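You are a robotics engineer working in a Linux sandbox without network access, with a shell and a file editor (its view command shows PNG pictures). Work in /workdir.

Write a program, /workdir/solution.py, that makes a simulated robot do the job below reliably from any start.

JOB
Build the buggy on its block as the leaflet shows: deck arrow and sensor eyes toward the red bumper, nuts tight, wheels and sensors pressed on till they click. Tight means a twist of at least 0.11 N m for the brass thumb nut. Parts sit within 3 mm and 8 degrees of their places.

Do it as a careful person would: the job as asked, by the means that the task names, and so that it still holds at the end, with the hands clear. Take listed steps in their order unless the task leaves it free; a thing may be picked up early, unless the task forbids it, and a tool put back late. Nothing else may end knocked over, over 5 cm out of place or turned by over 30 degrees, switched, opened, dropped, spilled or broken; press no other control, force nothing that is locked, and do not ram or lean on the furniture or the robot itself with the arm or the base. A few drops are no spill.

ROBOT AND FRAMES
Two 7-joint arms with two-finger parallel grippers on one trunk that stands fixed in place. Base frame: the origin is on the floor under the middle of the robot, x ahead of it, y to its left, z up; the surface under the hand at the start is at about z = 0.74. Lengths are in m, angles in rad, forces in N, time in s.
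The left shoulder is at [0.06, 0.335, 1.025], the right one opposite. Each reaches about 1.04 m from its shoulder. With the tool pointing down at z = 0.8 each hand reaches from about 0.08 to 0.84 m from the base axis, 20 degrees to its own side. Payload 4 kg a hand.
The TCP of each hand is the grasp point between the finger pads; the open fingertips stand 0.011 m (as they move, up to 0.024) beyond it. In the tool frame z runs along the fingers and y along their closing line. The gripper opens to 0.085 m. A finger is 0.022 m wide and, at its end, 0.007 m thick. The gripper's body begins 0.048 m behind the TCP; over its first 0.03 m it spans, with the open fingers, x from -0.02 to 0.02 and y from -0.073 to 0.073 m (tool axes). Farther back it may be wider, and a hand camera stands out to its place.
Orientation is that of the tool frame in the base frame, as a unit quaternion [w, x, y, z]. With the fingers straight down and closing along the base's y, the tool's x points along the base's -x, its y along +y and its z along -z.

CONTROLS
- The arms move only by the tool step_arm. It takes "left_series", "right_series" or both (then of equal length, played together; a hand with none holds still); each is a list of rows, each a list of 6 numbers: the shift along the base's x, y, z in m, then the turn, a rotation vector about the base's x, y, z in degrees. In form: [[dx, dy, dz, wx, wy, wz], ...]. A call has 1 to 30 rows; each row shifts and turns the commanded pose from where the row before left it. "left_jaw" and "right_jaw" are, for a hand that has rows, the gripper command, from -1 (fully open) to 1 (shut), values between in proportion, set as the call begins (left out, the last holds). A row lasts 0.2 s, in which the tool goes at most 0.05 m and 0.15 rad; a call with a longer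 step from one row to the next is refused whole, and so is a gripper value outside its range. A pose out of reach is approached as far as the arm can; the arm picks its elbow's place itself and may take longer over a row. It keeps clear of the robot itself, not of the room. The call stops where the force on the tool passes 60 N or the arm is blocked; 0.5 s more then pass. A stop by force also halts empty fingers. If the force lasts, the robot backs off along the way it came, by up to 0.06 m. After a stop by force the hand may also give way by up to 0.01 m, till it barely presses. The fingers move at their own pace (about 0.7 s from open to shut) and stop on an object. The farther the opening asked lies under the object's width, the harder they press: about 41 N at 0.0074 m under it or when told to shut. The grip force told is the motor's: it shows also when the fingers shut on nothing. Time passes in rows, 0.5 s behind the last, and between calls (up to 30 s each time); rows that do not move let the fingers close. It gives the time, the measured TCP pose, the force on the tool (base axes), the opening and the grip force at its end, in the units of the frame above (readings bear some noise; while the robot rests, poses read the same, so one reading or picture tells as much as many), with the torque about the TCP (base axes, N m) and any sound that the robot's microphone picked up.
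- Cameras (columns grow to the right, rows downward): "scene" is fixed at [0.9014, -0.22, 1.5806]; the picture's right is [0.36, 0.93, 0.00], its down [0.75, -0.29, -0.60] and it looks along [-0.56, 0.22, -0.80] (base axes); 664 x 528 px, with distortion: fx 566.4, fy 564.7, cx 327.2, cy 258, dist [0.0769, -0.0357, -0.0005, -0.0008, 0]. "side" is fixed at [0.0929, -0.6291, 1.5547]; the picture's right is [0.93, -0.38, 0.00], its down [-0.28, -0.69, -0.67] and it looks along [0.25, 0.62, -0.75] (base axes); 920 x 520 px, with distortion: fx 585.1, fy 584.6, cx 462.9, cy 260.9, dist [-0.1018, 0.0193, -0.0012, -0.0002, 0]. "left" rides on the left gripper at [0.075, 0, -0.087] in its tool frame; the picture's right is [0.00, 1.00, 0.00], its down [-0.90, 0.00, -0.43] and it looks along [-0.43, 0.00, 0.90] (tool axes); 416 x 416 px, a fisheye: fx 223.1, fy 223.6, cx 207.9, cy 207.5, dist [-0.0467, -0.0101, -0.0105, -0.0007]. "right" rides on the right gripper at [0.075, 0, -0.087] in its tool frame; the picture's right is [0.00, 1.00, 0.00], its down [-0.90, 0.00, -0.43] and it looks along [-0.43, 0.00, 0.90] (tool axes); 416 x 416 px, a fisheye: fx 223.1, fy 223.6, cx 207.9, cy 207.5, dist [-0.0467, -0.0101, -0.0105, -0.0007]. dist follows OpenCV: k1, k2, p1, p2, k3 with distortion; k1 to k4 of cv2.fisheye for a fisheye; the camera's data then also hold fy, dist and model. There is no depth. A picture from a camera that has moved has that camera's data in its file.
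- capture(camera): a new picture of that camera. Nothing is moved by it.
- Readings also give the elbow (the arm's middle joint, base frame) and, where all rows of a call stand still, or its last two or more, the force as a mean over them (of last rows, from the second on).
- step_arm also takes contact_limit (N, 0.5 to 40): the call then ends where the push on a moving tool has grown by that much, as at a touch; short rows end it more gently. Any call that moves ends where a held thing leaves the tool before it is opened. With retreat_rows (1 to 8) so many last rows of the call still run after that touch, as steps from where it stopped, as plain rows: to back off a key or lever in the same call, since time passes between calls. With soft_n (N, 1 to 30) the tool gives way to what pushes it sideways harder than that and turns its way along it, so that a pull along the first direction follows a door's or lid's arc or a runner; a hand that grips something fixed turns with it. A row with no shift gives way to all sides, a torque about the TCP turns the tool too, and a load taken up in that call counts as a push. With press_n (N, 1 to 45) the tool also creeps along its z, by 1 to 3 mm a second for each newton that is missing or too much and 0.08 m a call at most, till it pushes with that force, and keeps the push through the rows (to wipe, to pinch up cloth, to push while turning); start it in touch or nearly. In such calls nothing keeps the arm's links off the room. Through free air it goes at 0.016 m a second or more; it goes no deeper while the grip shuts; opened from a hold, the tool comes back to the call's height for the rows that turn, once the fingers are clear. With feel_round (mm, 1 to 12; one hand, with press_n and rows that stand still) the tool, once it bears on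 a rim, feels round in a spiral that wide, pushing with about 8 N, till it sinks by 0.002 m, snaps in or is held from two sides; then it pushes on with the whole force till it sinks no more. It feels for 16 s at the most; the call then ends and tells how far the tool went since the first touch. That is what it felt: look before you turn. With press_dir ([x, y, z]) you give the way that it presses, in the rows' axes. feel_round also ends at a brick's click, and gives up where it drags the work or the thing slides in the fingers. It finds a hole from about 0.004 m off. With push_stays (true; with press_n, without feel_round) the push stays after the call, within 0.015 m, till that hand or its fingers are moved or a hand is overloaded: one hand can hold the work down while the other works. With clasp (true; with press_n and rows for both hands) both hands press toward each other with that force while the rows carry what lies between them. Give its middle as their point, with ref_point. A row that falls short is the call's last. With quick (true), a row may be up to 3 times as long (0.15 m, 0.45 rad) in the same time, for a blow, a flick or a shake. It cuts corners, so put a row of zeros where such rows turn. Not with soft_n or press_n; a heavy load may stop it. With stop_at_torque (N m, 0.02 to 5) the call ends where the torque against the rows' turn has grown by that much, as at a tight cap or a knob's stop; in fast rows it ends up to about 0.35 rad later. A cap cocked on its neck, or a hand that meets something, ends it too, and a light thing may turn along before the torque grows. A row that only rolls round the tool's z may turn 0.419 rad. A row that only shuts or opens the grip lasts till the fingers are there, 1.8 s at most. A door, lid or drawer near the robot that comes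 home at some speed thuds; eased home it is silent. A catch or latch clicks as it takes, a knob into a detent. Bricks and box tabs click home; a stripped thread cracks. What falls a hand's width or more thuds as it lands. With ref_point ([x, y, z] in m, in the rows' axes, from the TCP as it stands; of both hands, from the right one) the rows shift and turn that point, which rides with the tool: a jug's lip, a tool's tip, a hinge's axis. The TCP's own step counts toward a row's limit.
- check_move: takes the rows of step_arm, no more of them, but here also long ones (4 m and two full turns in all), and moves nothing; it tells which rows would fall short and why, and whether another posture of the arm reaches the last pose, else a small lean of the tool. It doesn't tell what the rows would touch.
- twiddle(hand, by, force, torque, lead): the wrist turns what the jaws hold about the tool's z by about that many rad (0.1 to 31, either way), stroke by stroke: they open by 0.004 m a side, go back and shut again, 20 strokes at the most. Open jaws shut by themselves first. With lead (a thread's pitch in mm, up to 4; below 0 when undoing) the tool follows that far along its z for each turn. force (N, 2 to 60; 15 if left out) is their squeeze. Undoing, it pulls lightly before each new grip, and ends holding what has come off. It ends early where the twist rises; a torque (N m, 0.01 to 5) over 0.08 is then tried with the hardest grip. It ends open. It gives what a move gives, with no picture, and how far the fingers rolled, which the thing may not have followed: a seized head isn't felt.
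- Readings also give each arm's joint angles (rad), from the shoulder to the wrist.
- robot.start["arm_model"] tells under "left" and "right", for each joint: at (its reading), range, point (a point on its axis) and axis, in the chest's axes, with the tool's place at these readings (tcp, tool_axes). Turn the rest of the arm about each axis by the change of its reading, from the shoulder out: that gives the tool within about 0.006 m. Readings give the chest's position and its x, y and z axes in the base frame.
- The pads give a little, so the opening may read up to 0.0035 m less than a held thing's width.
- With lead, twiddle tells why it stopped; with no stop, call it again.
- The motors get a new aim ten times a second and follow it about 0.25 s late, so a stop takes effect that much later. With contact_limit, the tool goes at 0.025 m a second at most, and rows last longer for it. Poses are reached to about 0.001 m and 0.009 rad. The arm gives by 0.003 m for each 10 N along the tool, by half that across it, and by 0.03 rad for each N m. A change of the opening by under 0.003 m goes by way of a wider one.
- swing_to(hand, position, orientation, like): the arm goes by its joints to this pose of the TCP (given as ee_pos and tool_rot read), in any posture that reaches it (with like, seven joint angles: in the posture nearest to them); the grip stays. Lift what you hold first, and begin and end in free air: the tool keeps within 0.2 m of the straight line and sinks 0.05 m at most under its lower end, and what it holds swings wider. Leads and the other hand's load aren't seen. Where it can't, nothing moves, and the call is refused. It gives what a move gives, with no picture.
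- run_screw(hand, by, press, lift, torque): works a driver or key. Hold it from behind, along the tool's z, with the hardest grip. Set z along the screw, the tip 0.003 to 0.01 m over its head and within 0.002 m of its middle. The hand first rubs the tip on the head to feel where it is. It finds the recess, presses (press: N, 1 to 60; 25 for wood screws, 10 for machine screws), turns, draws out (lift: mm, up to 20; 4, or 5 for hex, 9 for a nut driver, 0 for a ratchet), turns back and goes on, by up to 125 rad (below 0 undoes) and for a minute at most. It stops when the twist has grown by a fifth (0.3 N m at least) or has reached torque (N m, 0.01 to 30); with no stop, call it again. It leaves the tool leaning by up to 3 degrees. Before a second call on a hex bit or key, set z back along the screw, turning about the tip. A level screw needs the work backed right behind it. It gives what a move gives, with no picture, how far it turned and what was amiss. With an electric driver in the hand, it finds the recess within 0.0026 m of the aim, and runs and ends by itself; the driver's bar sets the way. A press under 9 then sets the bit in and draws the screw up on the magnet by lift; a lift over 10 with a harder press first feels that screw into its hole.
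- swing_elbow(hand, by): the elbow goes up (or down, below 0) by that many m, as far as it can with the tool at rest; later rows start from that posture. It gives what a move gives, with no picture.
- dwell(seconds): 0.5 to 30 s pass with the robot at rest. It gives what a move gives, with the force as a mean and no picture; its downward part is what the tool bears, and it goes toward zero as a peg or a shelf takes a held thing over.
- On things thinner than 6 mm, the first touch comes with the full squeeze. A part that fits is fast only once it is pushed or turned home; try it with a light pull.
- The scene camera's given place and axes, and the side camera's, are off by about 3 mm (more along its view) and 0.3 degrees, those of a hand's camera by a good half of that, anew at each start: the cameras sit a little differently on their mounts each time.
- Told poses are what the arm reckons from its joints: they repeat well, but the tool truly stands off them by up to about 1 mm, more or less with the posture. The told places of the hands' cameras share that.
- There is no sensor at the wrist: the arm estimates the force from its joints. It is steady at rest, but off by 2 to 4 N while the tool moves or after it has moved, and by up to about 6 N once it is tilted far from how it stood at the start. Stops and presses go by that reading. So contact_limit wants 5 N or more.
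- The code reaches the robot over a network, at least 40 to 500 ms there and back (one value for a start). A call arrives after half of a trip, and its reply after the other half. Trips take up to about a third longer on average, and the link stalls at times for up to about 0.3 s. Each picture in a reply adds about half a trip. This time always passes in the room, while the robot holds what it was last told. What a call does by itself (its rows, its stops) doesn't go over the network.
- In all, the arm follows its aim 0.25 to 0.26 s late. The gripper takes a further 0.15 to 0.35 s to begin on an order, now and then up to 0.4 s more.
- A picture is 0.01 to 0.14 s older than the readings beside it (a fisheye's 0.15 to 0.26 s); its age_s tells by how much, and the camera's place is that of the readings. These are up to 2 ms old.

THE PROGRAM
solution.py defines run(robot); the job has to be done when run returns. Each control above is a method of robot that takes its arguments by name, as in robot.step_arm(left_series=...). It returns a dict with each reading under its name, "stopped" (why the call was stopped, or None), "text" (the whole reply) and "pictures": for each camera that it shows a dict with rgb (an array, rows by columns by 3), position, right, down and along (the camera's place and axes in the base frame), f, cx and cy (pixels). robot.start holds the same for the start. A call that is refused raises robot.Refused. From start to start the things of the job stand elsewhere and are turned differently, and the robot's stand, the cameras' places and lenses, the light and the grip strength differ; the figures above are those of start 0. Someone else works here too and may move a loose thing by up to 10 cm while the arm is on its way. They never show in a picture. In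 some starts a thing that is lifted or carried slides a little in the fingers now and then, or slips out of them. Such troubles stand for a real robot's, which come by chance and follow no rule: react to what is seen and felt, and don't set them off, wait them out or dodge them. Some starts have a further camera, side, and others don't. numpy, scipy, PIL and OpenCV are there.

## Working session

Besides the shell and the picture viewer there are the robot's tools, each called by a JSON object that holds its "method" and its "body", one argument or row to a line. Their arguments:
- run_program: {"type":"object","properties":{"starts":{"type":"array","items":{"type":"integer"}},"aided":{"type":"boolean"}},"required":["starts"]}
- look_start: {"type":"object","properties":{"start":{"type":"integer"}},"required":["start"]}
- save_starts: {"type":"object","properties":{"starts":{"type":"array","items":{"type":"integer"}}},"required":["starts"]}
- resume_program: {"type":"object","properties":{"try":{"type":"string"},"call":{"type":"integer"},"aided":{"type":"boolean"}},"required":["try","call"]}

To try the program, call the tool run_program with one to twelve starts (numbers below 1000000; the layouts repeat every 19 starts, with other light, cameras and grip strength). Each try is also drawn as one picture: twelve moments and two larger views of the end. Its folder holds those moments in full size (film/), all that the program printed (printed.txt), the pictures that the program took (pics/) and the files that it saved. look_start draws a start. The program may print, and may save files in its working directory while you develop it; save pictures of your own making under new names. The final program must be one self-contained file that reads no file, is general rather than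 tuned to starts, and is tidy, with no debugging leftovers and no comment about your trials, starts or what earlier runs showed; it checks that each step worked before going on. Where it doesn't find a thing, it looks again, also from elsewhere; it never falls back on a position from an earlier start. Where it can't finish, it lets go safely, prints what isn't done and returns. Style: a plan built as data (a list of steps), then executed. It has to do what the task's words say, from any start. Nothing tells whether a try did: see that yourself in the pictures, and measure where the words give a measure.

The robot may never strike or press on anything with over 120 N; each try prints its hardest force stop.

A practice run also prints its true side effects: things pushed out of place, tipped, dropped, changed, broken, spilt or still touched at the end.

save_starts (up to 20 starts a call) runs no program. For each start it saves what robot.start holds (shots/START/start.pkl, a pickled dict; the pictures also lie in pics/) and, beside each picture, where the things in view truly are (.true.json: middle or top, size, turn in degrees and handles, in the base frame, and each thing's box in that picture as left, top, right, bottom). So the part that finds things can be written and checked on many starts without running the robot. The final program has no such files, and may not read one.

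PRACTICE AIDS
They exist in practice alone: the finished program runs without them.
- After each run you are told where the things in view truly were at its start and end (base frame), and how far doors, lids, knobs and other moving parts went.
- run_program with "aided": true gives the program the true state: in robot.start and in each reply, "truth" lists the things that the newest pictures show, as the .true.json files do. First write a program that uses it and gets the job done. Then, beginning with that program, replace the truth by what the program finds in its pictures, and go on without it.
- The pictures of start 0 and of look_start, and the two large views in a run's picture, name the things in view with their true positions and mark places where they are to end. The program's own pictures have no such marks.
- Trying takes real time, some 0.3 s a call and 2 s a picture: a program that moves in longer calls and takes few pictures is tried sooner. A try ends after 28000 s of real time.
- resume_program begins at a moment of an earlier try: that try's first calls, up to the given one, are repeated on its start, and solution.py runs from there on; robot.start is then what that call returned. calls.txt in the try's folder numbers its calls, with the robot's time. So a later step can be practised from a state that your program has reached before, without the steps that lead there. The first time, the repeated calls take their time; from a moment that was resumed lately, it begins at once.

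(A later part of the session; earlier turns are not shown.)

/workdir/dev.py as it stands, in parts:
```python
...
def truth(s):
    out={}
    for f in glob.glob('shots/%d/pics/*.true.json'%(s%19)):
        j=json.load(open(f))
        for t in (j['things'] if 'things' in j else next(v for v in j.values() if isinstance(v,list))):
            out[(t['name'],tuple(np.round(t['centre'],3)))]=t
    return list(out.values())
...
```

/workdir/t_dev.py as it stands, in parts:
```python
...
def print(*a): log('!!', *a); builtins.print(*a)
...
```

```bash
cd /workdir && cat src/50_planning.py src/30_hand.py
```

```text
# ---------------------------------------------------------------- choosing grips and ways

HOVER = 45 * MM
RELEASE = 2.5 * MM      # how far each finger draws back from a part that it lets go
EASY, HARD = 12, 22     # the costs of a transfer above which the part is better laid down first, and it isn't tried
HEADROOM = 50 * MM      # over the table, for a hand that passes where something may have been put
# Bare spots on the deck that lie well over the block, so that a push there doesn't tip the buggy.
HOLDING_SPOTS = [(-52, 0, 27), (-68, 0, 27), *[(x, y * b, 27) for x, y in ((71, 16), (35, 28), (3, 22)) for b in SIDES]]


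class Room:
    """What a hand must keep clear of, between some places."""

    def __init__(self, bench, solids, *places):
        places = np.array([place[:3, 3] for place in places])
        skins = [solid.skin(max(3 * MM, solid.half.min() / 4)) for solid in solids if solid not in bench.leaflet]
        points = np.vstack(skins + [bench.mat_rim()])
        self.points = points[((points > places.min(0) - 0.3) & (points < places.max(0) + 0.3)).all(1)]
        self.slabs = [floor.grown(-MM) for floor in bench.floors()] + [sheet.grown(12 * MM) for sheet in bench.leaflet]

    def gap(self, solids, frames):
        """How near a body comes to anything in any of its frames; all beyond 2 cm counts as that much."""
        points, gap = corners(solids), 0.02
        low, high = points.min(0) - gap, points.max(0) + gap
        for frame in frames:
            near = carry(inverse(frame), self.points)
            near = near[((near > low) & (near < high)).all(1)]
            gap = min(gap, *(slab.gap(carry(frame, points)).min() for slab in self.slabs),
                      *(solid.gap(near).min() for solid in solids if len(near)))
            if gap < 0:
                break
        return gap

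    def crowding(self, solids, frames):
        gap = self.gap(solids, frames)
        return 10 * ramp(gap, 3 * MM, 0) ** 2 + 50 * (gap < 0)

    def placing_cost(self, width, entry):
        """What it costs a tool pose to bring a part of that width along an entry, let it go and leave."""
        shut, loose = gripper(width), gripper(width + 2 * RELEASE)

        def cost(tool):
            leaving = self.crowding(loose, [tool, backed(tool, 15 * MM), backed(tool, HOVER)])
            return leaving if leaving > 50 else max(leaving, self.crowding(shut, [shifted(tool, -k * entry) for k in (0, 0.5, 1)]))

        return cost


def cheapest(options, costs, extra, bound, patience=None):
    """The option with the least cost under a bound; the extra cost is only worked out where it could matter."""
    best = None
    for i in np.argsort(costs)[:patience]:
        if costs[i] >= bound:
            break
        cost = costs[i] + extra(options[i])
        if cost < bound:
            best, bound = options[i], cost
    return best, bound


def scraping(tools, opening, floor):
    """The cost of tool poses in which the hand would come too near a floor of that height."""
    lowest = (tools[..., 2, :3] @ outline(opening).T).min(-1) + tools[..., 2, 3]
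    return 50 * (lowest < floor + 0.5 * MM)


def spun(kind, frames):
    """All frames that give a part the places and looks of these."""
    return np.concatenate([frame @ np.array([pose(rotation=spin) for spin in kind.turns]) for frame in frames])


@dataclass
class Transfer:
    hand: Hand
    part: Part
    grip: Grip
    margin: float       # between each open finger and the part
    pick: np.ndarray    # poses of the tool
    place: np.ndarray
    cost: float


def plan_transfer(bench, hands, grips, goals, entry, without, part, bound):
    """The easiest hand, grip and poses that take a part to one of the goals, along an entry; None if there is none."""
    others = bench.solids(part, without)
    around, beside = (Room(bench, solids, part.frame) for solids in (others + part.solids, others))
    there = Room(bench, others, *goals)
    starts, ends, options = spun(part.kind, [part.frame]), spun(part.kind, goals), []
    start_floor, end_floors = (np.minimum((frames[:, 2, :3] @ corners(part.kind.solids).T).min(1) + frames[:, 2, 3], bench.mat[2, 3])
                               for frames in (starts, ends))
    for grip in grips:
        picks, places = starts @ grip.tool, ends @ grip.tool
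        at_start = scraping(picks, grip.width, start_floor)
        for hand in hands if at_start.min() == 0 else ():
            pick_costs = hand.strain(picks) + at_start
            place_costs = hand.strain(places) + scraping(places, grip.width, end_floors)
            own = grip.cost + 0.5 * hand.parked
            options.append((own + pick_costs.min() + place_costs.min(), own, hand, grip, picks, pick_costs, places, place_costs))

    best = None
    for least, own, hand, grip, picks, pick_costs, places, place_costs in sorted(options, key=lambda option: option[0])[:150]:
        if least >= bound - 0.3:
            break
        place, place_cost = cheapest(places, place_costs, there.placing_cost(grip.width, entry), bound - own - pick_costs.min(), 12)
        for margin, haste in ((5 * MM, 0), (3 * MM, 1.5)) if place is not None else ():
            shut, wide = gripper(grip.width), gripper(grip.width + 2 * margin)

            def at_pick(tool):
                cost = beside.crowding(shut, [tool])
                return cost if cost > 50 else max(cost, around.crowding(wide, [tool, backed(tool, 15 * MM), backed(tool, HOVER)]))

            pick, pick_cost = cheapest(picks, pick_costs, at_pick, bound - own - place_cost - haste, 12)
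            if pick is not None:
                bound = own + place_cost + haste + pick_cost
                best = Transfer(hand, part, grip, margin, pick, place, bound)
    return best


def resting_frames(bench, part, rest):
    """The frames in which a part could be laid down one way up, on free spots."""
    yaws = [0] if part.kind.is_round and abs(rest[2, 2]) > 0.999 else range(0, 360, 30)
    return [bench.lying(part.kind, spot, bench.mat[:3, :3] @ turn(Z, yaw) @ rest) for spot in bench.free_spots(part) for yaw in yaws]


def handiest(kind, frames, onward):
    """Those of the frames from which a part's onward transfer would be about the easiest."""
    costs = []
    for frame in frames:
        transfer = onward(Part(kind, frame), min(costs + [HARD]) + 2)
        costs.append(transfer.cost if transfer else np.inf)
    return [frame for frame, cost in zip(frames, costs) if cost <= min(costs + [HARD]) + 2]


def plan_set_down(bench, hand, origin):
    """The pose of the tool that lays its load down: where it came from if that will do, or else on a free spot."""
    part = Part(hand.load.kind, hand.tool @ hand.load.frame)
    for goals in ([origin] if origin is not None else [], *(resting_frames(bench, part, rest) for rest in part.kind.rests)):
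        if goals:
            tools = spun(part.kind, goals) @ inverse(hand.load.frame)
            tool, _ = cheapest(tools, hand.strain(tools), Room(bench, bench.solids(), *goals).placing_cost(hand.opening, -20 * MM * Z), 45)
            if tool is not None:
                return tool
    raise Trouble(f"there is nowhere to lay the {part.kind.name} down")


def easiest(hands, tools):
    """The hand and the one of these poses that suit each other best."""
    return min(((hand, tool) for hand in hands for tool in tools), key=lambda pair: pair[0].strain(pair[1]) + 0.5 * pair[0].parked)


def plan_looks(bench, hands, point, count, back):
    """A hand, and its poses for so many slanted views of a point from different sides, about so far back."""
    room, body, best = Room(bench, bench.solids(), pose(point)), gripper(FULL_OPENING), None
    for hand in hands:
        tools = []
        for yaw in range(0, 360, 20):
            options = [backed(pose(point, tool_rotation(yaw) @ turn(Y, lean)), back + more) for lean in (-20, 0, 20) for more in (0, 0.03)]
            tools += [tool for tool in options if hand.strain(tool) < 5 and room.gap(body, [tool]) > 10 * MM
                      and corners(placed(body[:2], tool))[:, 2].min() > bench.table_height + HEADROOM][:1]
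        merit = len(tools) - 3 * hand.parked - sum(hand.strain(tool) for tool in tools) / 5
        if tools and (best is None or merit > best[0]):
            best = merit, hand, sorted(tools, key=lambda tool: hand.posture(tool)[2])
    if best is None:
        return None, []
    _, hand, tools = best
    tools = [tools[round(k * (len(tools) - 1))] for k in (np.linspace(0.1, 0.9, count) if count > 1 else [0.5])]
    return hand, tools if hand.posture(hand.aim)[2] < 0 else tools[::-1]


def clear_way(bench, hand, goal, opening, extra):
    """Waypoints up, across and down to a goal, no higher than the hand and its load need to pass over everything."""
    room, body = Room(bench, bench.solids() + extra, hand.aim, goal), hand.solids() + gripper(opening)[:10]
    lowest = max(hand.aim[2, 3], goal[2, 3])
    if distance(hand.aim, goal) > 0.06:
        hanging = max(end[2, 3] - corners(placed(body, end))[:, 2].min() for end in (hand.aim, goal))
        lowest = max(lowest, bench.table_height + HEADROOM + hanging)
    for level in np.arange(lowest, 1.1, 15 * MM).tolist() + [1.1]:
        up, over = (shifted(end, (level - end[2, 3]) * Z) for end in (hand.aim, goal))
        if room.gap(body, hand.route([(up, 1), (over, 25 * MM)])[1:]) > 12 * MM:
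            break
    return [up, over, goal]


def plan_hold(bench, hand, worker, work):
    """The pose in which a hand's shut fingers bear on the deck, near the other hand's work but well clear of it."""
    body, tools, levers = gripper(0), [], []
    for spot, yaw, lean, toward in product(np.array(HOLDING_SPOTS) * MM, range(0, 360, 45), (20, 32), (-35, 0, 35)):
        rotation = tool_rotation(yaw, -hand.side * lean * turn(Z, toward)[:, 0])
        tips = corners(body[:2]) @ rotation.T
        tools.append(pose(carry(bench.chassis, spot) - tips[tips[:, 2] < tips[:, 2].min() + MM].mean(0), rotation))
        levers.append(abs(spot[0] - carry(inverse(bench.chassis), work[0][:3, 3])[0]) / 0.05 + abs(spot[1]) / 0.015)
    tools = np.array(tools)
    wrists = tools[:, :3, 3] - WRIST_TO_TCP * tools[:, :3, 2]
    apart = hand.side * (wrists[:, 1] - backed(work[0], WRIST_TO_TCP)[1, 3])
    room = Room(bench, bench.solids(), bench.chassis)
    busy = Room(bench, [solid.grown(10 * MM) for tool in work for solid in placed(worker.solids(), tool)], bench.chassis)

    def crowding(tool):
        cost = 20 * ramp(busy.gap(body, [tool, backed(tool, HOVER)]), 20 * MM, 0) ** 2
        return cost if cost >= 20 else cost + room.crowding(body, [shifted(tool, 4 * MM * Z)])

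    tool, _ = cheapest(tools, hand.strain(tools) + 10 * ramp(apart, 0.25, 0.1) + levers, crowding, 20)
    if tool is None:
        raise Trouble("no hand can hold the buggy down")
    return tool


# ---------------------------------------------------------------- moving

STILL = [0.0] * 6
UPPER_ARM, FOREARM, WRIST_TO_TCP = 0.421, 0.314, 0.31
CAMERA_PLACE = np.array([0.075, 0, -0.0875])
ELBOW_UP = [0, 0.26, 0, 1.66, 0, 1.22, 0]
FAST, SLOW, CREEP = 45 * MM, 15 * MM, 2 * MM      # lengths of a row


class Trouble(Exception):
    """A step didn't work; it may work when tried anew."""


class Lost(Trouble):
    """A part isn't where it should be; it is likely near the point."""

    def __init__(self, message, point):
        super().__init__(message)
        self.point = point


def tool_rotation(yaw, lean=(0, 0, 0)):
    """Fingers down, turned by yaw degrees, then leant by a rotation vector in degrees."""
    return Rotation.from_rotvec(np.radians(lean)).as_matrix() @ turn(Z, yaw) @ DOWN


def yaw_and_lean(rotation):
    lean = swing(-Z, rotation[:, 2])
    return yaw_of(lean.T @ rotation @ DOWN), np.degrees(rotvec(lean))


def as_row(step):
    return [*map(float, step[:3]), *map(float, np.degrees(step[3:]))]


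class Hand:
    """One arm with its gripper and camera."""

    def __init__(self, robot, name):
        self.robot, self.name, self.reading = robot, name, robot.start
        self.side = 1 if name == "left" else -1
        model = robot.start["arm_model"][name]
        self.shoulder = np.array(robot.start["chest position"]) + model["point"][1]
        self.roll_sign = -np.sign(np.dot(model["axis"][6], np.array(model["tool_axes"])[:, 2]))
        self.aim = self.tool
        self.mount, self.balance = np.eye(4), np.ones(3, np.float32)
        self.misplacings = []   # how far the camera's told places were from those that follow from the tool's
        self.load = None        # the part that it holds, with its frame in that of the tool
        self.load_width = 0.0
        self.clicked = False    # whether a snap has sounded, with no pop after it
        self.parked = False
        self.refused = []       # poses that turned out not to work

    @property
    def tool(self):
        w, x, y, z = self.reading[self.name + "_tool_rot"]
        return pose(self.reading[self.name + "_ee_pos"], Rotation.from_quat([x, y, z, w]).as_matrix())

    @property
    def opening(self):
        return self.reading[self.name + "_grip_width"]

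    @property
    def force(self):
        return np.array(self.reading[self.name + "_ft_force"])

    @property
    def joints(self):
        return np.array(self.reading[self.name + "_joint angles"])

    def solids(self):
        """The gripper and its load in the tool frame."""
        return gripper(self.opening) + (self.load.solids if self.load else [])

    def posture(self, tools):
        """With the elbow up: the wrist's distance from the shoulder, its bend, and its roll from mid-range."""
        to_wrist = tools[..., :3, 3] - WRIST_TO_TCP * tools[..., :3, 2] - self.shoulder
        span, way = np.linalg.norm(to_wrist, axis=-1), unit(to_wrist)
        along = np.clip((span ** 2 + FOREARM ** 2 - UPPER_ARM ** 2) / (2 * span * FOREARM), -1, 1)[..., None]
        forearm = along * way - np.sqrt(1 - along ** 2) * unit(Z - way * way[..., 2:])
        x, y, z = np.einsum("...i,...ij->j...", forearm, tools[..., :3, :3])
        return span, np.degrees(np.arctan2(np.hypot(x, y), z)), np.degrees(np.arctan2(y, x))

    def strain(self, tools):
        """How awkward poses are for the arm: 0 is easy, and from 10 on they are likely out of reach."""
        span, bend, roll = self.posture(tools)
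        lean = np.degrees(np.arccos(np.clip(-tools[..., 2, 2], -1, 1)))
        across = -self.side * tools[..., 1, 3] + 0.7 * np.maximum(0.45 - tools[..., 0, 3], 0)
        strain = (10 * ramp(span, 0.33, 0.245) ** 2 + 10 * ramp(span, 0.62, 0.728) ** 2 + 10 * ramp(bend, 90, 118) ** 2
                  + 5 * ramp(bend, 30, 5) ** 2 + 10 * ramp(np.abs(roll), 110, 185) ** 2 + (roll / 180) ** 2
                  + 6 * ramp(across, 0.15, 0.45) + 6 * ramp(across, 0.35, 0.45) + (lean / 30) ** 2 + 50 * ((lean > 63) | (span > 0.735) | (span < 0.23) | (bend > 122)))
        for refused in self.refused:
            strain += 20 * ((np.linalg.norm(tools[..., :3, 3] - refused[:3, 3], axis=-1) < 0.07)
                            & ((tools[..., :3, :3] * refused[:3, :3]).sum((-1, -2)) > 2.85))
        return strain

    def route(self, waypoints):
        """Poses close together through the waypoints, with the wrist rolling the way that its range allows."""
        here, roll = self.aim, np.degrees(self.roll_sign * self.joints[6])
        poses = [here]
        for goal, step in waypoints:
            (yaw, lean), (goal_yaw, goal_lean) = yaw_and_lean(here[:3, :3]), yaw_and_lean(goal[:3, :3])
            by, goal_roll = wrapped(goal_yaw - yaw), self.posture(goal)[2]
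            if abs(by) > 20 or distance(goal, here) > 0.1:
                by += 360 * np.round((goal_roll - roll - by) / 360)
                roll = goal_roll
            count = max(distance(goal, here) / step, (abs(by) + np.linalg.norm(goal_lean - lean)) / 8.2)
            count = int(np.ceil(count + 1e-6))
            for k in np.arange(1, count + 1) / count:
                poses.append(pose(here[:3, 3] + k * (goal[:3, 3] - here[:3, 3]),
                                  tool_rotation(yaw + k * by, lean + k * (goal_lean - lean))))
            here = goal
        return poses

    @staticmethod
    def rows(poses):
        return [as_row(difference(after, before)) for before, after in zip(poses, poses[1:])]

    def can_follow(self, *goals):
        """Asks the robot whether the arm gets through these poses."""
        poses = self.route([(goal, FAST) for goal in goals])
        picks = np.unique(np.linspace(0, len(poses) - 1, 30).round().astype(int))
        try:
            reply = self.robot.check_move(**{self.name + "_series": self.rows([poses[i] for i in picks])})
        except self.robot.Refused:
            return False
        return "fall short" not in reply["text"]

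    def call(self, control, **arguments):
        self.parked = False
        self.reading = getattr(self.robot, control)(**arguments)
        for sound in re.findall(r"snap|click|pop", "".join(re.findall(r"heard:.*", self.reading["text"]))):
            self.clicked = sound != "pop"
        if self.load and self.opening < self.load_width - 4 * MM:
            lost, self.load, self.aim = self.load, None, self.tool
            raise Lost(f"the {lost.kind.name} slipped out of the fingers", carry(self.tool, lost.middle))
        return self.reading

    def play(self, rows, opening=None, **options):
        """Runs rows, and tells whether they ran to their end."""
        if opening is not None:
            options[self.name + "_jaw"] = float(np.clip(1 - 2 * opening / FULL_OPENING, -1, 1))
        for first in range(0, len(rows), 30):
            self.call("step_arm", **{self.name + "_series": rows[first:first + 30]}, **options)
            for row in rows[first:first + 30]:
                self.aim = nudged(self.aim, np.r_[row[:3], np.radians(row[3:])])
            off = difference(self.tool, self.aim)
            astray = np.linalg.norm(off[:3]) > (4 + options.get("contact_limit", 0) / 3) * MM or np.linalg.norm(off[3:]) > 0.04
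            if self.reading["stopped"] or astray or "press_n" in options:
                self.aim = self.tool
            if self.reading["stopped"] or astray:
                return False
        return True

    def move(self, *waypoints, opening=None, rest=0, **options):
        """Goes through waypoints, each a pose and the length of a row on the way to it."""
        arrived = self.play(self.rows(self.route(waypoints)) + [STILL] * rest, opening, **options)
        if not options:
            self.aim = nudged(self.aim, 0.4 * difference(self.tool, self.aim))
        return arrived

    def shift(self, by, step, **options):
        return self.move((shifted(self.aim, by), step), **options)

    def set_opening(self, opening):
        self.play([STILL], opening)

    def touch(self, goal, step=CREEP, limit=6):
        """Goes toward a pose till it meets something, and tells whether it did."""
        return not self.move((goal, step), contact_limit=limit)

    def roll(self, degrees, opening=None, position=None):
        """Sets the fingers, turns clockwise about them as a screw is tightened, then goes to a position near by."""
        count = int(abs(degrees) // 20) + 1
        rows = [STILL] * 3 * (opening is not None) + [as_row(np.r_[0, 0, 0, self.aim[:3, 2] * np.radians(degrees) / count])] * count
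        return self.play(rows + ([] if position is None else [as_row(np.r_[position - self.aim[:3, 3], 0, 0, 0])]), opening)

    def unfold(self, goal):
        """Goes to a pose in free air by the joints, which brings the elbow back up."""
        x, y, z, w = Rotation.from_matrix(goal[:3, :3]).as_quat()
        try:
            self.call("swing_to", hand=self.name, position=goal[:3, 3].tolist(), orientation=[w, x, y, z], like=ELBOW_UP)
        except self.robot.Refused:
            return
        self.aim = goal if distance(goal, self.tool) < 4 * MM else self.tool

    def look(self, hiders=()):
        picture = self.robot.capture(camera=self.name)["pictures"][self.name]
        self.misplacings.append(picture["position"] - carry(self.tool, CAMERA_PLACE))
        picture = {**picture, "position": picture["position"] - np.mean(self.misplacings, 0)}
        view = View(picture, self.mount, placed(gripper(self.opening)[:-2], self.tool) + list(hiders))
        view.balance = self.balance
        return view
```

```bash
cd /workdir && cat src/10_models.py; cat dev.py; cat t_dev.py
```

```text
# ---------------------------------------------------------------- the kit, in its own frames

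SIDES = (1, -1)
STUDS = [(86 * a, 36 * b) for a in SIDES for b in SIDES]

# Chassis and deck: x toward the red bumper, z up, the origin in the middle of the plate's top.
CHASSIS = [
    box((-95.4, 95.4), (-52.6, 52.6), (-4, 0), "blue"),
    box((95.4, 100.2), (-29.2, 29.2), (-4, 6), "red"),
    *[box((-38, 38), (19.1 * b, 22.1 * b), (0, 6.1), "black") for b in SIDES],
    *[box((34.8 * a, 38 * a), (-22.1, 22.1), (0, 6.1), "black") for a in SIDES],
    *[box((-76.5, 76.5), (y * b, (y + 2.9) * b), (0, 6.1), "black") for y in (27.7, 50.45) for b in SIDES],
    *[box(x, (27.7 * b, 53.35 * b), (0, 6.1), "black")
      for x in ((-76.5, -73.6), (-7.3, 7.3), (73.6, 76.5)) for b in SIDES],
    *[rod(4, (0, 31.5), "steel", (x, y, 0), vague=True) for x, y in STUDS],
]
DECK = [
    box((-96, 96), (-50, 50), (-4, 0), "orange"),
    box((-30.9, -5.1), (-12.9, 12.9), (0, 26), "black"),
    box((12, 60), (-22, 22), (2.5, 4.1), "green"),
    box((76.5, 80.1), (-5.55, 5.55), (0, 7.8), "black"),
    rod(12.2, (26, 26.02), "bore", (-18, 0, 0)),
    *[rod(5.2, (0, 0.02), "bore", (x, y, 0)) for x, y in STUDS],
]
# Battery: its three boxes leave out the bevels; x points away from its black end.
BATTERY = [
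    box((-34, 34), (-15.3, 15.3), (-6.3, 6.3), "purple"),
    box((-30.8, 30.8), (-18.5, 18.5), (-6.3, 6.3), "purple"),
    box((-30.8, 30.8), (-15.3, 15.3), (-9.5, 9.5), "purple"),
    box((-34.02, -34), (-15.3, 15.3), (-6.3, 6.3), "black"),
    box((-20.2, 20.2), (-11.15, 11.15), (9.5, 9.52), "white"),
]
# Motor: x toward the gear end, the shaft along y.
MOTOR = [
    box((-4, 31.7), (-9.35, 9.35), (-9.8, 9.8), "yellow"),
    box((-2.8, 30.5), (-9.35, 9.35), (-11, 11), "yellow"),
    box((-14.5, -4), (-9, 9), (-10, 10), "yellow", vague=True),
    box((-32.5, -14.5), (-7.5, 7.5), (-10, 10), "steel", vague=True),
    rod(5, (9.35, 23.3), "white", (21.1, 0, 0), Y),
]
SPACER = [rod(12, (-11.5, 11.5), "white"), rod(4.8, (-11.52, 11.52), "bore")]
LIT_SPACER = SPACER + [rod(12, (11.5 * end, 11.51 * end), "bright") for end in SIDES]
NUT = [rod(15.5, (-5, 5), "brass"), rod(5.8, (-5.02, 5.02), "bore")]
# Wheel: z out of the hub's socket.
WHEEL = [
    rod(59.7, (-9.7, 9.7), "black"), rod(45, (-9.72, 9.72), "steel"),
    rod(11.3, (9.7, 14), "steel"), rod(5.4, (14, 14.02), "bore"),
]
# Scanner and sonar: the origin where they come to rest on their sockets; the sonar's eyes look along x.
SCANNER = [
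    rod(44, (0, 13), "black"), rod(42, (13, 28), "black"),
    rod(24.5, (28, 28.3), "red"), rod(11.5, (-9, 0), "black"),
]
SONAR = [
    box((-0.8, 0.8), (-22.4, 22.4), (2.5, 22.7), "navy"),
    *[rod(16, (0.8, 12), "steel", (0, 13 * b, 12.7), X) for b in SIDES],
    box((-1.25, 1.25), (-5, 5), (0, 2.5), "black", vague=True),
    box((-0.3, 0.3), (-4.2, 4.2), (-6.5, 0), "steel", vague=True),
]

# The mat has its origin in the middle of its top; the leaflet, in the middle of its lower edge.
MAT = [box((-340, 340), (-170, 170), (-8, 0), "green")]
BLOCK = pose_mm(0, 40, 27)
RAILS = [box((x, x + 10), (-49, 39), (0, 14), "wood") for x in (171, 281)]
HOLDERS = [
    box((-92, 92), (-7, 87), (0, 23), "wood"),
    *RAILS,
    box((265, 286.5), (-122, -104), (0, 15.5), "pink"),
    box((280, 287), (-129, -96.5), (15, 20), "pink"),
    rod(27, (0, 13), "wood", (-181, -112, 0)),
    *[rod(5, (0, 9), "wood", (x, -112, 0)) for x in (-112.5, -67.5, -22.5, 22.5)],
    *[box((x + 18 * a, x + 26 * a), (105, 127), (0, 8), "wood") for x in (-281, -186, 184, 279) for a in SIDES],
    box((-329, -236), (-165, -148), (0, 0.1), "white"),
]
LEAFLET = placed([box((0, 297), (-210, 210), (-4, 0), "white")], pose_mm(0, 0, 6, turn(Y, -60)))
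LEAFLET_STAND = [box((20, 190), (-210, 210), (0, 8), "white")]

DOWN = np.diag([-1.0, 1.0, -1.0])
FULL_OPENING = 0.085


def fingertip(opening):
    """How far beyond the TCP the fingers end; their linkage carries them forward as they shut."""
    return np.interp(opening, np.array([0, 21, 38, 50, 60, 70, 85]) * MM,
                     np.array([23.7, 23.7, 22.4, 20.6, 18.6, 16, 10.8]) * MM)


def gripper(opening):
    """The hand in the tool frame; the two pads come first."""
    w, tip = opening / 2 / MM, fingertip(opening) / MM
    fingers = [((-11, 11), (w, w + 7.3), (tip - 38, tip)),
               ((-9, 9), (w + 7, w + 13.5), (tip - 42, tip - 5.5)),
               ((-19.5, 19.5), (w, w + 16), (tip - 56, tip - 38)),
               ((-14, 14), (w + 14, w + 31), (tip - 64, tip - 42)),
               ((-14, 14), (w + 10, 64 + w / 4), (-92, tip - 62))]
    return [box(x, (y[0] * side, y[1] * side), z) for x, y, z in fingers for side in SIDES] + [
        box((-20, 20), (-40, 40), (-80, -48)),
        rod(86, (-160, -72)),
        box((45, 98), (-18, 18), (-122, -82)),
        box((-48, 85), (-48, 48), (-330, -150))]


@lru_cache(maxsize=None)
def outline(opening):
    """The hand's outermost corners."""
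    points = corners(gripper(opening))
    return points[ConvexHull(points).vertices]


@dataclass(eq=False)
class Grip:
    tool: np.ndarray    # the tool's pose in the part's frame
    width: float
    cost: float


def pinches(point, closing, width, reaches, cost=0.0, tilts=range(0, 360, 15)):
    """Grips at a point of a part from all round a closing line, in millimetres.

    Each reach tells how far the fingertips pass the point, how far off their middle it lies, and what that costs.
    """
    result = []
    for line in (closing, -closing):
        upright = np.stack([np.cross(line, -Z), line, -Z], 1)
        for tilt in tilts:
            axes = upright @ turn(Y, tilt)
            for depth, aside, extra in reaches:
                for side in {aside, -aside}:
                    tcp = np.array(point) * MM + axes @ [side * MM, 0, depth * MM - fingertip(width * MM)]
                    result.append(Grip(pose(tcp, axes), width * MM, cost + extra))
    return result


@dataclass(eq=False)
class Kind:
    name: str
    solids: list
    colours: tuple      # those that tell it from what lies around
    clues: list         # the colours by which it is sought, each with its height in mm over the ground
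    turns: list         # the rotations that leave it the same
    rests: list         # the ways in which it can lie, the usual ones first
    grips: list
    usual: int = 1      # how many of the rests are usual
    topples: list = field(default_factory=list)     # ways to lay it down from which it falls into its usual rest
    lit: list = None    # a second model, to know it by the faces that the light from above makes bright
    mark: Solid = None  # a small solid, which alone tells the part from itself flipped
    flip: np.ndarray = None

    @property
    def is_round(self):
        return len(self.turns) > 2

    @property
    def looks(self):
        return [(self.solids, self.colours)] + [(self.lit, ("bright",))] * bool(self.lit)

    def alike(self, frame, reference):
        """Of the frames that give the part the same place and looks, the one turned least from the reference."""
        if not self.is_round:
            return max((frame @ pose(rotation=spin) for spin in self.turns), key=lambda f: np.vdot(f[:3, :3], reference[:3, :3]))
        axis = max((frame[:3, :3] @ spin[:, 2] for spin in self.turns), key=lambda a: a @ reference[:3, 2])
        return pose(frame[:3, 3], swing(reference[:3, 2], axis) @ reference[:3, :3])

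    def slant(self, rotation, other):
        """By how many degrees the part has to tip to get from one rotation to the other."""
        if self.is_round:
            return min(abs(angle_between(rotation[2], Z) - angle_between(other[2], spin[2])) for spin in self.turns[::len(ROUND)])
        return angle_between(rotation[2], other[2])

    def lies_flat(self, frame):
        return min(self.slant(frame[:3, :3], rest) for rest in self.rests) < 4

    @cached_property
    def skin(self):
        return np.vstack([solid.skin(max(1.5 * MM, self.size / 15)) for solid in self.solids])

    @cached_property
    def size(self):
        return np.linalg.norm(corners(self.solids) - self.middle, axis=1).max()

    @cached_property
    def middle(self):
        points = corners(self.solids)
        return (points.min(0) + points.max(0)) / 2


SAME = [np.eye(3)]
ROUND = [turn(Z, angle) for angle in range(0, 360, 15)]
ROUND_AND_OVER = ROUND + [spin @ turn(Y, 180) for spin in ROUND]

KINDS = {kind.name: kind for kind in (
    Kind("battery", BATTERY, ("purple", "white", "black"), [("purple", 15)], SAME, [turn(X, a) for a in (0, 180, 90, -90)],
         pinches((0, 0, 0), Y, 37, [(0, 0, 0), (0, 12, 1.5), (-3, 0, 1.5)])
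         + pinches((0, 0, 0), X, 68, [(0, 0, 1), (-3, 0, 2)]), mark=BATTERY[3], flip=pose(rotation=turn(Z, 180))),
    Kind("motor", MOTOR, ("yellow", "white"), [("yellow", 14)], SAME, [turn(X, a) for a in (0, 180, 90, -110)],
         pinches((4, 0, 0), Y, 18.8, [(1, 0, 0), (-3.5, 0, 1)]) + pinches((12, 0, 0), Y, 18.8, [(-4.5, 0, 2)])
         + pinches((-0.4, 0, 0), X, 64.2, [(1, 0, 3), (-2, 0, 3.5)]) + pinches((4, 0, 0), Z, 22, [(1, 0, 3), (-3, 0, 3.5)]), usual=2),
    Kind("spacer", SPACER, ("white",), [("bright", 22), ("bright", 8)], ROUND_AND_OVER, [np.eye(3), turn(Y, 90)],
         pinches((0, 0, 6), Y, 12, [(8, 0, 0), (8, 4, 0.3), (3.5, 0, 1), (3.5, 4, 1.2), (3.5, 7.5, 2)]), lit=LIT_SPACER),
    Kind("deck", DECK, ("orange",), [("orange", 15)], SAME, SAME,
         [grip for line in (X, Y) for grip in pinches((-18, 0, 12), line, 26, [(7, 0, 0)], tilts=(0, -15, 15))]),
    Kind("nut", NUT, ("brass",), [("brass", 6)], ROUND_AND_OVER, [np.eye(3), turn(Y, 90)],
         pinches((0, 0, 0), Y, 16, [(2.5, 0, 0), (1, 0, 1.5), (2.5, 5, 1.5), (2.5, 8, 3)]), topples=[turn(Y, 30)]),
    Kind("wheel", WHEEL, ("steel", "black"), [("steel", 18)], ROUND, [turn(Y, 90), np.eye(3), turn(Y, 180)],
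         pinches((0, 0, 0), Y, 60, [(12, 0, 0), (12, 4, 0.5), (6, 0, 1), (6, 6, 2)]),
         mark=WHEEL[2], flip=pose(rotation=turn(Y, 180))),
    Kind("scanner", SCANNER, ("red", "black"), [("red", 31), ("black", 22)], ROUND, [np.eye(3), turn(Y, 90), turn(Y, 180), turn(Y, 30)],
         pinches((0, 0, 10), Y, 44, [(7, 0, 0), (7, 5, 1), (3, 0, 1.5)])),
    Kind("sonar", SONAR, ("navy", "steel"), [("navy", 9)], SAME, [turn(Y, 90), turn(Y, -90)],
         pinches((2, 0, 13), Y, 45, [(7, 0, 0), (4, 0, 0.5), (4, 5, 0.5), (2, 6, 1.5)], tilts=np.arange(-120, 121, 7.5))
         + pinches((8, 0, 13), Y, 43.5, [(4, 0, 2), (3, 6, 2), (1.5, 6, 3)], tilts=np.arange(-120, 121, 7.5)), usual=2,
         mark=SONAR[3], flip=pose_mm(0, 0, 25.2, turn(X, 180))),
)}


from lib0 import loadpic,save,grid,lab,glob,json,pickle,os
import lib0
from sol import *
np.set_printoptions(precision=4,suppress=True,linewidth=170)
CAM=pose((0.075,0,-0.087),Rotation.from_matrix(np.array([[0,1,0],[-0.9026,0,-0.4305],[-0.4305,0,0.9026]]).T).as_matrix())
def pic(run,n): return loadpic(glob.glob('runs/%03d_*/pics/%03d_*.png'%(run,n))[0])
def V(run,n,w=0.085,mount=np.eye(4)):
    v=View(pic(run,n),mount); v.hiders=placed(gripper(w),v.told@inverse(CAM))[:-2]; return v
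def overlay(v,solids,frame,colour,size=500,margin=10,text='',gamma=0.75):
    e=visible_edges(v,solids,frame,colour)
    allp=v.project(np.vstack([s.corners() for s in placed(solids,frame)]))
    lo=np.clip(allp.min(0)-margin,0,415); hi=np.clip(allp.max(0)+margin,0,415); c=(lo+hi)/2; k=size/max((hi-lo).max(),20)
    M=np.array([[k,0,size/2-k*c[0]],[0,k,size/2-k*c[1]]])
    im=cv2.warpAffine((255*(v.rgb/255)**gamma).astype(np.uint8),M,(size,size),flags=cv2.INTER_CUBIC)
    if len(e[0]):
        px,n,miss,w=find_edges(v,frame,e,colour,2)
        for a,b,ww in zip(px,px+n*miss[:,None],w):
            a=tuple(np.round((a@M[:,:2].T+M[:,2])*16).astype(int)); b=tuple(np.round((b@M[:,:2].T+M[:,2])*16).astype(int))
            if ww>0.1: cv2.line(im,a,b,(255,0,255),1,cv2.LINE_AA,4)
            cv2.circle(im,a,16,(0,255,0) if ww>0.1 else (255,0,0),-1,cv2.LINE_AA,4)
    return lab(im,text)
def desc(T):
    return '(%.1f %.1f %.1f) yaw %.2f tilt %.2f'%(*(T[:3,3]*1000),np.degrees(np.arctan2(T[1,0],T[0,0])),angle_between(T[:3,2],Z))
def loadlog(d):
    out=[]
    for h,tag,o,w in pickle.load(open('runs/%s/log.pkl'%d,'rb')):
        if isinstance(o,dict):
            v=View.__new__(View); v.__dict__.update(o); v.rgb=v.rgb.astype(np.float32); v.maps={}
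            v.hiders=placed(gripper(w)[:-2],v.tool); v.hand=h; v.tag=tag; v.opening=w; o=v
        out.append((h,tag,o,w))
    return out
def truth(s):
    out={}
    for f in glob.glob('shots/%d/pics/*.true.json'%(s%19)):
        j=json.load(open(f))
        for t in (j['things'] if 'things' in j else next(v for v in j.values() if isinstance(v,list))):
            out[(t['name'],tuple(np.round(t['centre'],3)))]=t
    return list(out.values())
def calviews(s,tags=('cal','survey','over')):
    C=pickle.load(open('cal.pkl','rb')); out=[]
    for h,t,v,w in loadlog('006_start%d'%s):
        if t in tags: v.frame=v.told@C[s,h][1]; v.balance=C[s,h][2]; out.append(v)
    return out
def aspic(v,gamma=0.75):
    return dict(position=v.eye,right=v.frame[:3,0],down=v.frame[:3,1],along=v.frame[:3,2],f=v.focal[0],fy=v.focal[1],cx=v.centre[0],cy=v.centre[1],dist=v.lens,model='fisheye',rgb=(255*np.clip(v.rgb*v.balance/255,0,1)**gamma).astype(np.uint8))
def wire(v,solids,size=400,margin=8,text='',gamma=0.75,col=(255,0,255)):
    allp=v.project(np.vstack([s.corners() for s in solids]))
    lo=np.clip(allp.min(0)-margin,0,415); hi=np.clip(allp.max(0)+margin,0,415); c=(lo+hi)/2; k=size/max((hi-lo).max(),20)
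    M=np.array([[k,0,size/2-k*c[0]],[0,k,size/2-k*c[1]]])
    im=cv2.warpAffine(aspic(v,gamma)['rgb'],M,(size,size),flags=cv2.INTER_CUBIC)
    for s in solids:
        p=s.edges(v.eye,7*np.linalg.norm(s.frame[:3,3]-v.eye)/v.focal[0]/k)[0]
        p=p[first_hit(solids,v.eye,unit(p-v.eye))[0]>np.linalg.norm(p-v.eye,axis=1)-3e-4]
        for a in v.project(p): cv2.circle(im,tuple(np.round((a@M[:,:2].T+M[:,2])*16).astype(int)),13,col,-1,cv2.LINE_AA,4)
    return lab(im,text)
def nearest(vs,p,n):
    return sorted([v for v in vs if v.shows(np.array([p]))[0]],key=lambda v:np.linalg.norm(v.eye-p))[:n]
def rundir(n,s=None): return glob.glob('runs/%03d_start%s'%(n,'*' if s is None else s))[0]
def runlog(n,s=None):
    L=pickle.load(open(rundir(n,s)+'/log.pkl','rb')); out=[]
    for d in L['views']:
        v=View.__new__(View); v.__dict__.update(d); v.rgb=v.rgb.astype(np.float32); v.maps={}
        v.hiders=placed(gripper(v.opening)[:-2],v.tool); out.append(v)
    return out,L['states']
def unpack(p): return p and Part(KINDS[p[0]], p[1])
def bench_of(s):
    d = s['bench']; b = Bench(d['chassis']); b.mat = d['mat']; b.loose = [unpack(p) for p in d['loose']]
    b.mounted = {PLAN[i]: unpack(p) for i, p in d['mounted'].items()} if isinstance(d['mounted'], dict) else {}
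    b.leaflet = [] if d['leaflet'] is None else placed(LEAFLET + LEAFLET_STAND, d['leaflet']); return b
def mm(v): return np.round(np.asarray(v) * 1000, 1)
def dstep(d, axes=np.eye(3)): return '%s mm %s deg' % (mm(d[:3] @ axes), np.degrees(d[3:] @ axes).round(1))
def doff(a, b, axes=np.eye(3)): return dstep(difference(a, b), axes)
def fmt(x):
    if isinstance(x, np.ndarray): return desc(x) if x.shape == (4, 4) else dstep(x) if x.shape == (6,) else str(mm(x)) if x.shape == (3,) else str(x)
    return '%.2f' % x if isinstance(x, float) else str(x)
def debug_on():
    import sol; sol.DEBUG=lambda *a: print('    ?',*map(fmt,a))
class FakeRobot:
    class Refused(Exception): pass
    def __init__(s,n=0): s.start=pickle.load(open('shots/%d/start.pkl'%n,'rb'))
def dtool(T):
    y,l=yaw_and_lean(T[:3,:3]); return '%s y%.0f l%s'%((T[:3,3]*1000).round(),y,l[:2].round(0))
def fixviews(vs,S):
    "older logs: take out the told offset"
    for hand in('right','left'):
        W=[v for v in vs if v.hand==hand]
        if W:
            o=np.mean([v.told[:3,3]-carry(v.tool,[.075,0,-.0875]) for v in W],0); d=S['hands'][hand=='left']
            for v in W: v.told=shifted(v.told,-o); v.frame=v.told@d['mount']; v.balance=d['balance']
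    return {h:S['hands'][i]['mount'] for i,h in enumerate(('right','left'))}


# ======== development wrapper
import pickle, time, traceback, base64, zlib, inspect, builtins
np.set_printoptions(precision=2, suppress=True, linewidth=200)
STATE = None
VIEWS, LINES, STATES, TRUTHS = [], [], {}, []
def log(*a): LINES.append(' '.join(map(str, a)))
def print(*a): log('!!', *a); builtins.print(*a)
def mm(v): return np.round(np.asarray(v) * 1000, 1)
def dsc(T): return None if T is None else '(%.1f %.1f %.1f) yaw %.1f tilt %.1f' % (*(T[:3, 3] * 1000), yaw_of(T), angle_between(T[:3, 2], Z))
def dtool(T):
    y, l = yaw_and_lean(T[:3, :3]); return '%s y%.0f l%s' % (mm(T[:3, 3]), y, l[:2].round(0))
def dstep(d, axes=np.eye(3)): return '%s mm %s deg' % (mm(d[:3] @ axes), np.degrees(d[3:] @ axes).round(1))
def doff(a, b, axes=np.eye(3)): return dstep(difference(a, b), axes)
def fmt(x):
    if isinstance(x, np.ndarray): return dsc(x) if x.shape == (4, 4) else dstep(x) if x.shape == (6,) else str(mm(x)) if x.shape == (3,) else str(x)
    return '%.2f' % x if isinstance(x, float) else str(x)
def DEBUG(*a): log('    ?', *map(fmt, a))
class Logged:
    def __init__(self, robot, n=0):
        self.robot, self.start, self.Refused, self.n, self.t = robot, robot.start, robot.Refused, n, robot.start.get('time', 0)
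        self.truth = robot.start.get('truth')
    def __getattr__(self, name):
        def f(**k):
            self.n += 1
            if time.time() > T0 + LIMIT: raise TimeoutError
            try: r = getattr(self.robot, name)(**k)
            except self.Refused as e:
                log('  #%d %s REFUSED %s' % (self.n, name, str(e)[:300])); raise
            self.t = r.get('time', self.t)
            if name == 'capture':
                self.truth = r.get('truth'); TRUTHS.append((self.n, self.truth))
            elif name == 'check_move':
                if 'fall short' in r['text']: log('  #%d check: %s' % (self.n, r['text'][:250].replace('\n', ' ')))
            else:
                h = k.get('hand') or ('left' if 'left_series' in k else 'right')
                o = ' '.join('%s=%s' % (a.replace(h + '_', '').replace('contact_', ''), np.round(b, 2).tolist() if not isinstance(b, (str, bool)) else b) for a, b in k.items() if 'series' not in a and a not in ('hand', 'like', 'orientation'))
                rest = [l for l in r['text'].split('\n') if l.strip() and not re.match(r'(left_|right_|time|chest|stopped|left joints|right joints|truth)', l)]
                log('  #%d t%.0f %s %s n%d %s -> %s w%.1f F%s %s %s' % (self.n, self.t, name[:5], h[0], len(k.get(h + '_series', [])), o, mm(r[h + '_ee_pos']), r[h + '_grip_width'] * 1000,
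                      np.round(r[h + '_ft_force'], 1), 'STOP ' + r['stopped'][:90] if r['stopped'] else '', ' | '.join(rest)[:300]))
                self.last = r
            return r
        return f
def wrap(owner, name, after=None, before=None):
    old = getattr(owner, name) if not isinstance(owner, dict) else owner[name]
    def new(*a, **k):
        b = before(*a, **k) if before else None
        t = time.process_time(); r = old(*a, **k)
        if after: after(r, b, time.process_time() - t, *a, **k)
        return r
    if isinstance(owner, dict): owner[name] = new
    else: setattr(owner, name, new)
def pack(p): return p and (p.kind.name, p.frame)
def unpack(p): return p and Part(KINDS[p[0]], p[1])
def freeze(B):
    b = B.bench
    return dict(n=B.hands[0].robot.n, t=B.hands[0].robot.t, done=sorted(PLAN.index(s) for s in B.done), surveys=B.surveys, origin=B.origin, lost_near=B.lost_near,
                failures={PLAN.index(s): n for s, n in B.failures.items()},
                bench=b and dict(chassis=b.chassis, mat=b.mat, leaflet=b.leaflet[0].frame @ inverse(LEAFLET[0].frame) if b.leaflet else None,
                                 mounted={PLAN.index(s): pack(p) for s, p in b.mounted.items()}, loose=[pack(p) for p in b.loose]),
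                hands=[dict(aim=h.aim, mount=h.mount, balance=h.balance, parked=h.parked, refused=list(h.refused), misplacings=h.misplacings[-40:], load=pack(h.load), load_width=h.load_width) for h in B.hands])
def bench_of(s):
    d = s['bench']; b = Bench(d['chassis']); b.mat = d['mat']; b.loose = [unpack(p) for p in d['loose']]
    b.mounted = {PLAN[i]: unpack(p) for i, p in d['mounted'].items()} if isinstance(d['mounted'], dict) else {}
    b.leaflet = [] if d['leaflet'] is None else placed(LEAFLET + LEAFLET_STAND, d['leaflet']); return b
def thaw(B, s):
    B.bench = s['bench'] and bench_of(s)
    B.done = {PLAN[i] for i in s.get('done', [])}; B.surveys, B.origin, B.lost_near = s.get('surveys', 0), s.get('origin'), s.get('lost_near')
    B.failures = Counter({PLAN[i]: n for i, n in s.get('failures', {}).items()})
    for h, d in zip(B.hands, s['hands']):
        h.__dict__.update(d); h.load = unpack(d['load'])
def keep(B, tag):
    while tag in STATES: tag += '+'
    STATES[tag] = freeze(B); log('STATE', tag, 'call', STATES[tag]['n'], 't %.1f' % STATES[tag]['t'])
def true_near(B, point, name=''):
    things = [t for t in B.hands[0].robot.truth or [] if name in t['name'] and 'centre' in t]
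    if things:
        t = min(things, key=lambda t: np.linalg.norm(np.array(t['centre']) - point))
        return 'TRUE %s %s off %s yaw %s tilt %s' % (t['name'][-12:], mm(t['centre']), mm(np.array(t['centre']) - point), t.get('yaw'), t.get('tilt'))
    return ''
def instrument(B):
    def looked(v, b, t, h, *a):
        tag = [f.function for f in inspect.stack(0)[2:9] if f.function not in ('new', 'look', '<listcomp>')]
        VIEWS.append(dict(n=h.robot.n, hand=h.name, tag=tag, rgb=v.rgb.astype(np.uint8), told=v.told, frame=v.frame, focal=v.focal, centre=v.centre, lens=v.lens, balance=v.balance, tool=h.tool, opening=h.opening, state=freeze(B)))
        log('  #%d look %d %s %s' % (h.robot.n, len(VIEWS) - 1, '<'.join(tag[:3]), dtool(h.tool)))
    wrap(Hand, 'look', looked)
    wrap(globals(), 'plan_transfer', lambda r, b, t, bench, hands, grips, goals, entry, without, part, bound: part in bench.loose and log(' plan %s %s %.1fs' % (part.kind.name, dsc(part.frame), t), r and '%s cost %.1f grip %.1f m%.0f pick %s place %s' % (r.hand.name, r.cost, r.grip.cost, r.margin / MM, dtool(r.pick), dtool(r.place))))
    wrap(Bench, 'track', lambda r, b, t, s, *a: log(' buggy', r, doff(s.chassis, b), dsc(s.chassis), '%.1fs' % t), lambda s, *a: s.chassis.copy())
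    wrap(Builder, 'calibrate', lambda r, b, t, s, h: log(' calibrated', dsc(r), doff(h.mount, np.eye(4)), h.balance))
    wrap(Builder, 'insert', lambda r, b, t, s, h, st, *a: log(' inserted', h.load and doff(h.tool, s.home(h, st))), lambda s, h, st, *a: keep(s, 'i%d' % PLAN.index(st)))
    wrap(Bench, 'candidates', lambda r, b, t, s, k, v, n, *a: log(' candidates', k.name, n, '%.1fs' % t))
    wrap(Bench, 'scrutinise', lambda r, b, t, s, k, *a: log(' scrutinised', k.name, '%.1fs' % t))
    wrap(Bench, 'find_leaflet', lambda r, b, t, s, v: log(' leaflet', r, s.leaflet and dsc(s.leaflet[0].frame)))
    def done(r, b, t, s, st):
        p = st.seat is not None and s.bench.seat(st)[:3, 3]
        log('DONE', st.title, 't%.0f' % s.hands[0].robot.t, 'wall%.0f' % (time.time() - T0), true_near(s, p, st.kind) if st.seat is not None else '')
    for action in {st.action for st in PLAN}:
        wrap(Builder, action, done, lambda s, st: (keep(s, 's%d' % PLAN.index(st)), log('STEP', PLAN.index(st), st.title)))
    wrap(Builder, 'recover', None, lambda s: keep(s, 'r%d' % PLAN.index(s.to_do[0])))
def main(B):
    try: B.build()
    finally:
        B.stand_back(); print('Not done: ' + ', '.join(step.title for step in B.to_do) if B.to_do else 'The buggy is built.')
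def run(robot):
    state = pickle.loads(zlib.decompress(base64.b64decode(STATE))) if STATE else None
    B = Builder(Logged(robot, state['n'] if state else 0), PLAN)
    if state: thaw(B, state)
    instrument(B)
    try: main(B)
    except TimeoutError: print('out of real time')
    except Exception: print(traceback.format_exc()[-1500:])
    finally:
        keep(B, 'end'); builtins.print('calls', STATES['end']['n'], 't', round(STATES['end']['t']), 'cpu', round(time.process_time()))
        open('detail.txt', 'w').write('\n'.join(LINES) + '\n')
        pickle.dump(dict(views=VIEWS, states=STATES, truths=TRUTHS), open('log.pkl', 'wb'))
```

```bash
cd /workdir && for s in 9 10 12; do echo == $s; grep -E '^(!!|DONE)' runs/016_start$s/detail.txt | cut -c1-200; done; grep -n -E '\? (close )?sonar|candidates sonar' runs/016_start9/detail.txt | head -30; python3 -c "
from dev import *
for s in (9,10,12):
    for t in truth(s):
        if 'sonar' in t['name'] or 'scan' in t['name'] or 'mat' in t['name']: print(s,{k:t[k] for k in t if k in ('name','centre','yaw','tilt','size')})
"; cat k3.py
```

```text
== 9
DONE finding the kit t425 wall736 
DONE front left spacer t454 wall781 TRUE  deck spacer [ 571. -256.  786.] off [ 1.  -0.2 -0.7] yaw 96.0 tilt 0
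DONE front right spacer t479 wall820 TRUE  deck spacer [ 500. -255.  786.] off [ 0.9 -0.3 -0.7] yaw -38.0 tilt 0
DONE rear left spacer t503 wall859 TRUE  deck spacer [571. -84. 786.] off [ 1.7 -0.4 -0.7] yaw 56.0 tilt 0
DONE rear right spacer t526 wall896 TRUE  deck spacer [499. -84. 786.] off [ 1.3  0.5 -0.7] yaw -169.0 tilt 0
DONE deck t566 wall958 TRUE e buggy deck [ 536. -169.  812.] off [ 1.4 -0.2  9.8] yaw -90.0 tilt 0
!! sonar: no sonar is to be seen
!! sonar: no sonar is to be seen
!! sonar: no sonar is to be seen
!! SKIP sonar
DONE scanner t820 wall1312 
== 10
DONE finding the kit t209 wall478 
DONE front left spacer t235 wall508 TRUE  deck spacer [ 571. -206.  786.] off [-0.7 -0.2 -0.9] yaw 124.0 tilt 0
DONE front right spacer t260 wall539 TRUE  deck spacer [ 500. -206.  786.] off [ 0.9  0.1 -0.9] yaw 119.0 tilt 0
DONE rear left spacer t286 wall572 TRUE  deck spacer [571. -34. 786.] off [-0.1 -0.1 -0.9] yaw -12.0 tilt 0
DONE rear right spacer t310 wall602 TRUE  deck spacer [499. -34. 786.] off [ 0.   0.  -0.9] yaw 131.0 tilt 0
DONE deck t350 wall650 TRUE e buggy deck [ 536. -120.  812.] off [ 0.6 -0.4  9.6] yaw -90.0 tilt 0
!! sonar: no hand can bring a sonar to its place
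!! sonar: no hand can bring a sonar to its place
!! sonar: no hand can bring a sonar to its place
!! SKIP sonar
DONE scanner t414 wall762 
== 12
DONE finding the kit t308 wall614 
DONE front left spacer t346 wall664 TRUE  deck spacer [ 521. -205.  786.] off [ 0.2  0.3 -0.6] yaw -56.0 tilt 0
DONE front right spacer t374 wall707 TRUE  deck spacer [ 449. -205.  786.] off [ 0.6 -0.1 -0.6] yaw -71.0 tilt 0
DONE rear left spacer t403 wall750 TRUE  deck spacer [521. -33. 786.] off [ 0.1 -0.2 -0.6] yaw -74.0 tilt 0
DONE rear right spacer t439 wall805 TRUE  deck spacer [449. -34. 786.] off [-0.4 -1.1 -0.6] yaw -161.0 tilt 0
DONE deck t488 wall873 TRUE e buggy deck [ 485. -119.  812.] off [ 0.2 -0.1  9.9] yaw -90.0 tilt 0
DONE sonar t528 wall937 
!! scanner: the scanner doesn't go into its place
!! scanner: the scanner isn't where it was
!! scanner: no scanner is to be seen
!! SKIP scanner
61: candidates sonar 1 1.5s
62:    ? sonar (320.5 -134.4 758.0) yaw -4.0 tilt 94.4 0.36
133:    ? close sonar (321.9 -136.7 758.4) yaw -21.8 tilt 89.6 0.35
210: candidates sonar 1 2.5s
211:    ? sonar (321.5 -135.1 759.6) yaw -2.8 tilt 95.3 0.40
234:    ? close sonar (321.7 -136.9 758.2) yaw -19.1 tilt 90.3 0.35
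400: candidates sonar 1 2.8s
401:    ? sonar (319.8 -133.6 758.3) yaw -13.7 tilt 91.4 0.26
411:    ? close sonar (321.4 -136.7 758.2) yaw -19.6 tilt 90.2 0.35
445: candidates sonar 1 3.5s
446:    ? sonar (320.6 -135.4 759.6) yaw 8.9 tilt 98.9 0.40
456:    ? close sonar (321.4 -136.7 758.1) yaw -20.6 tilt 89.9 0.38
490: candidates sonar 1 3.5s
491:    ? sonar (321.6 -134.9 758.4) yaw -15.0 tilt 91.5 0.42
501:    ? close sonar (321.3 -136.9 758.3) yaw -21.4 tilt 89.7 0.36
"""k3.py RUN START...: dry run of the whole plan from the surveyed state"""
from dev import *
import time,sys
class FB(Builder):
    def pick(s,tr): s.tr=tr; s.bench.loose.remove(tr.part)
    def find(s,n): pass
    def verified(s,plan): return plan()
    def set_down(s,hand,tool):
        tr=s.tr; k=tr.part.kind; f=tool@inverse(tr.grip.tool); f=f if k.lies_flat(f) else s.bench.lying(k,f[:3,3],k.rests[0]); s.bench.add(k,f)
        s.out.append('[%s %s%.0f %s->%s]'%(k.name[:3],hand.name[0],tr.cost,(tr.pick[:2,3]*1000).round().astype(int).tolist(),(tool[:2,3]*1000).round().astype(int).tolist()))
def dry(run,n):
    S=pickle.load(open(rundir(run,n)+'/log.pkl','rb'))['states']; tag=[t for t in S if t!='s0' and t[0]=='s' and t!='s0+'][0]
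    B=FB(FakeRobot(n%19),PLAN); B.bench=b=bench_of(S[tag]); B.out=[]
    for st in PLAN:
        if st.kind:
            t=time.time()
            try: tr=B.make_ready(st); r='%s%.0f'%(tr.hand.name[0],tr.cost); b.loose.remove(tr.part)
            except Trouble as e: r='FAIL'
            t=time.time()-t; b.mounted[st]=Part(KINDS[st.kind],st.seat); B.out.append(st.kind[:2]+':'+r+('(%.0fs)'%t if t>8 else ''))
    print(n,' '.join(B.out),flush=True)
if __name__=='__main__':
    for n in sys.argv[2:]: dry(int(sys.argv[1]),int(n))
```

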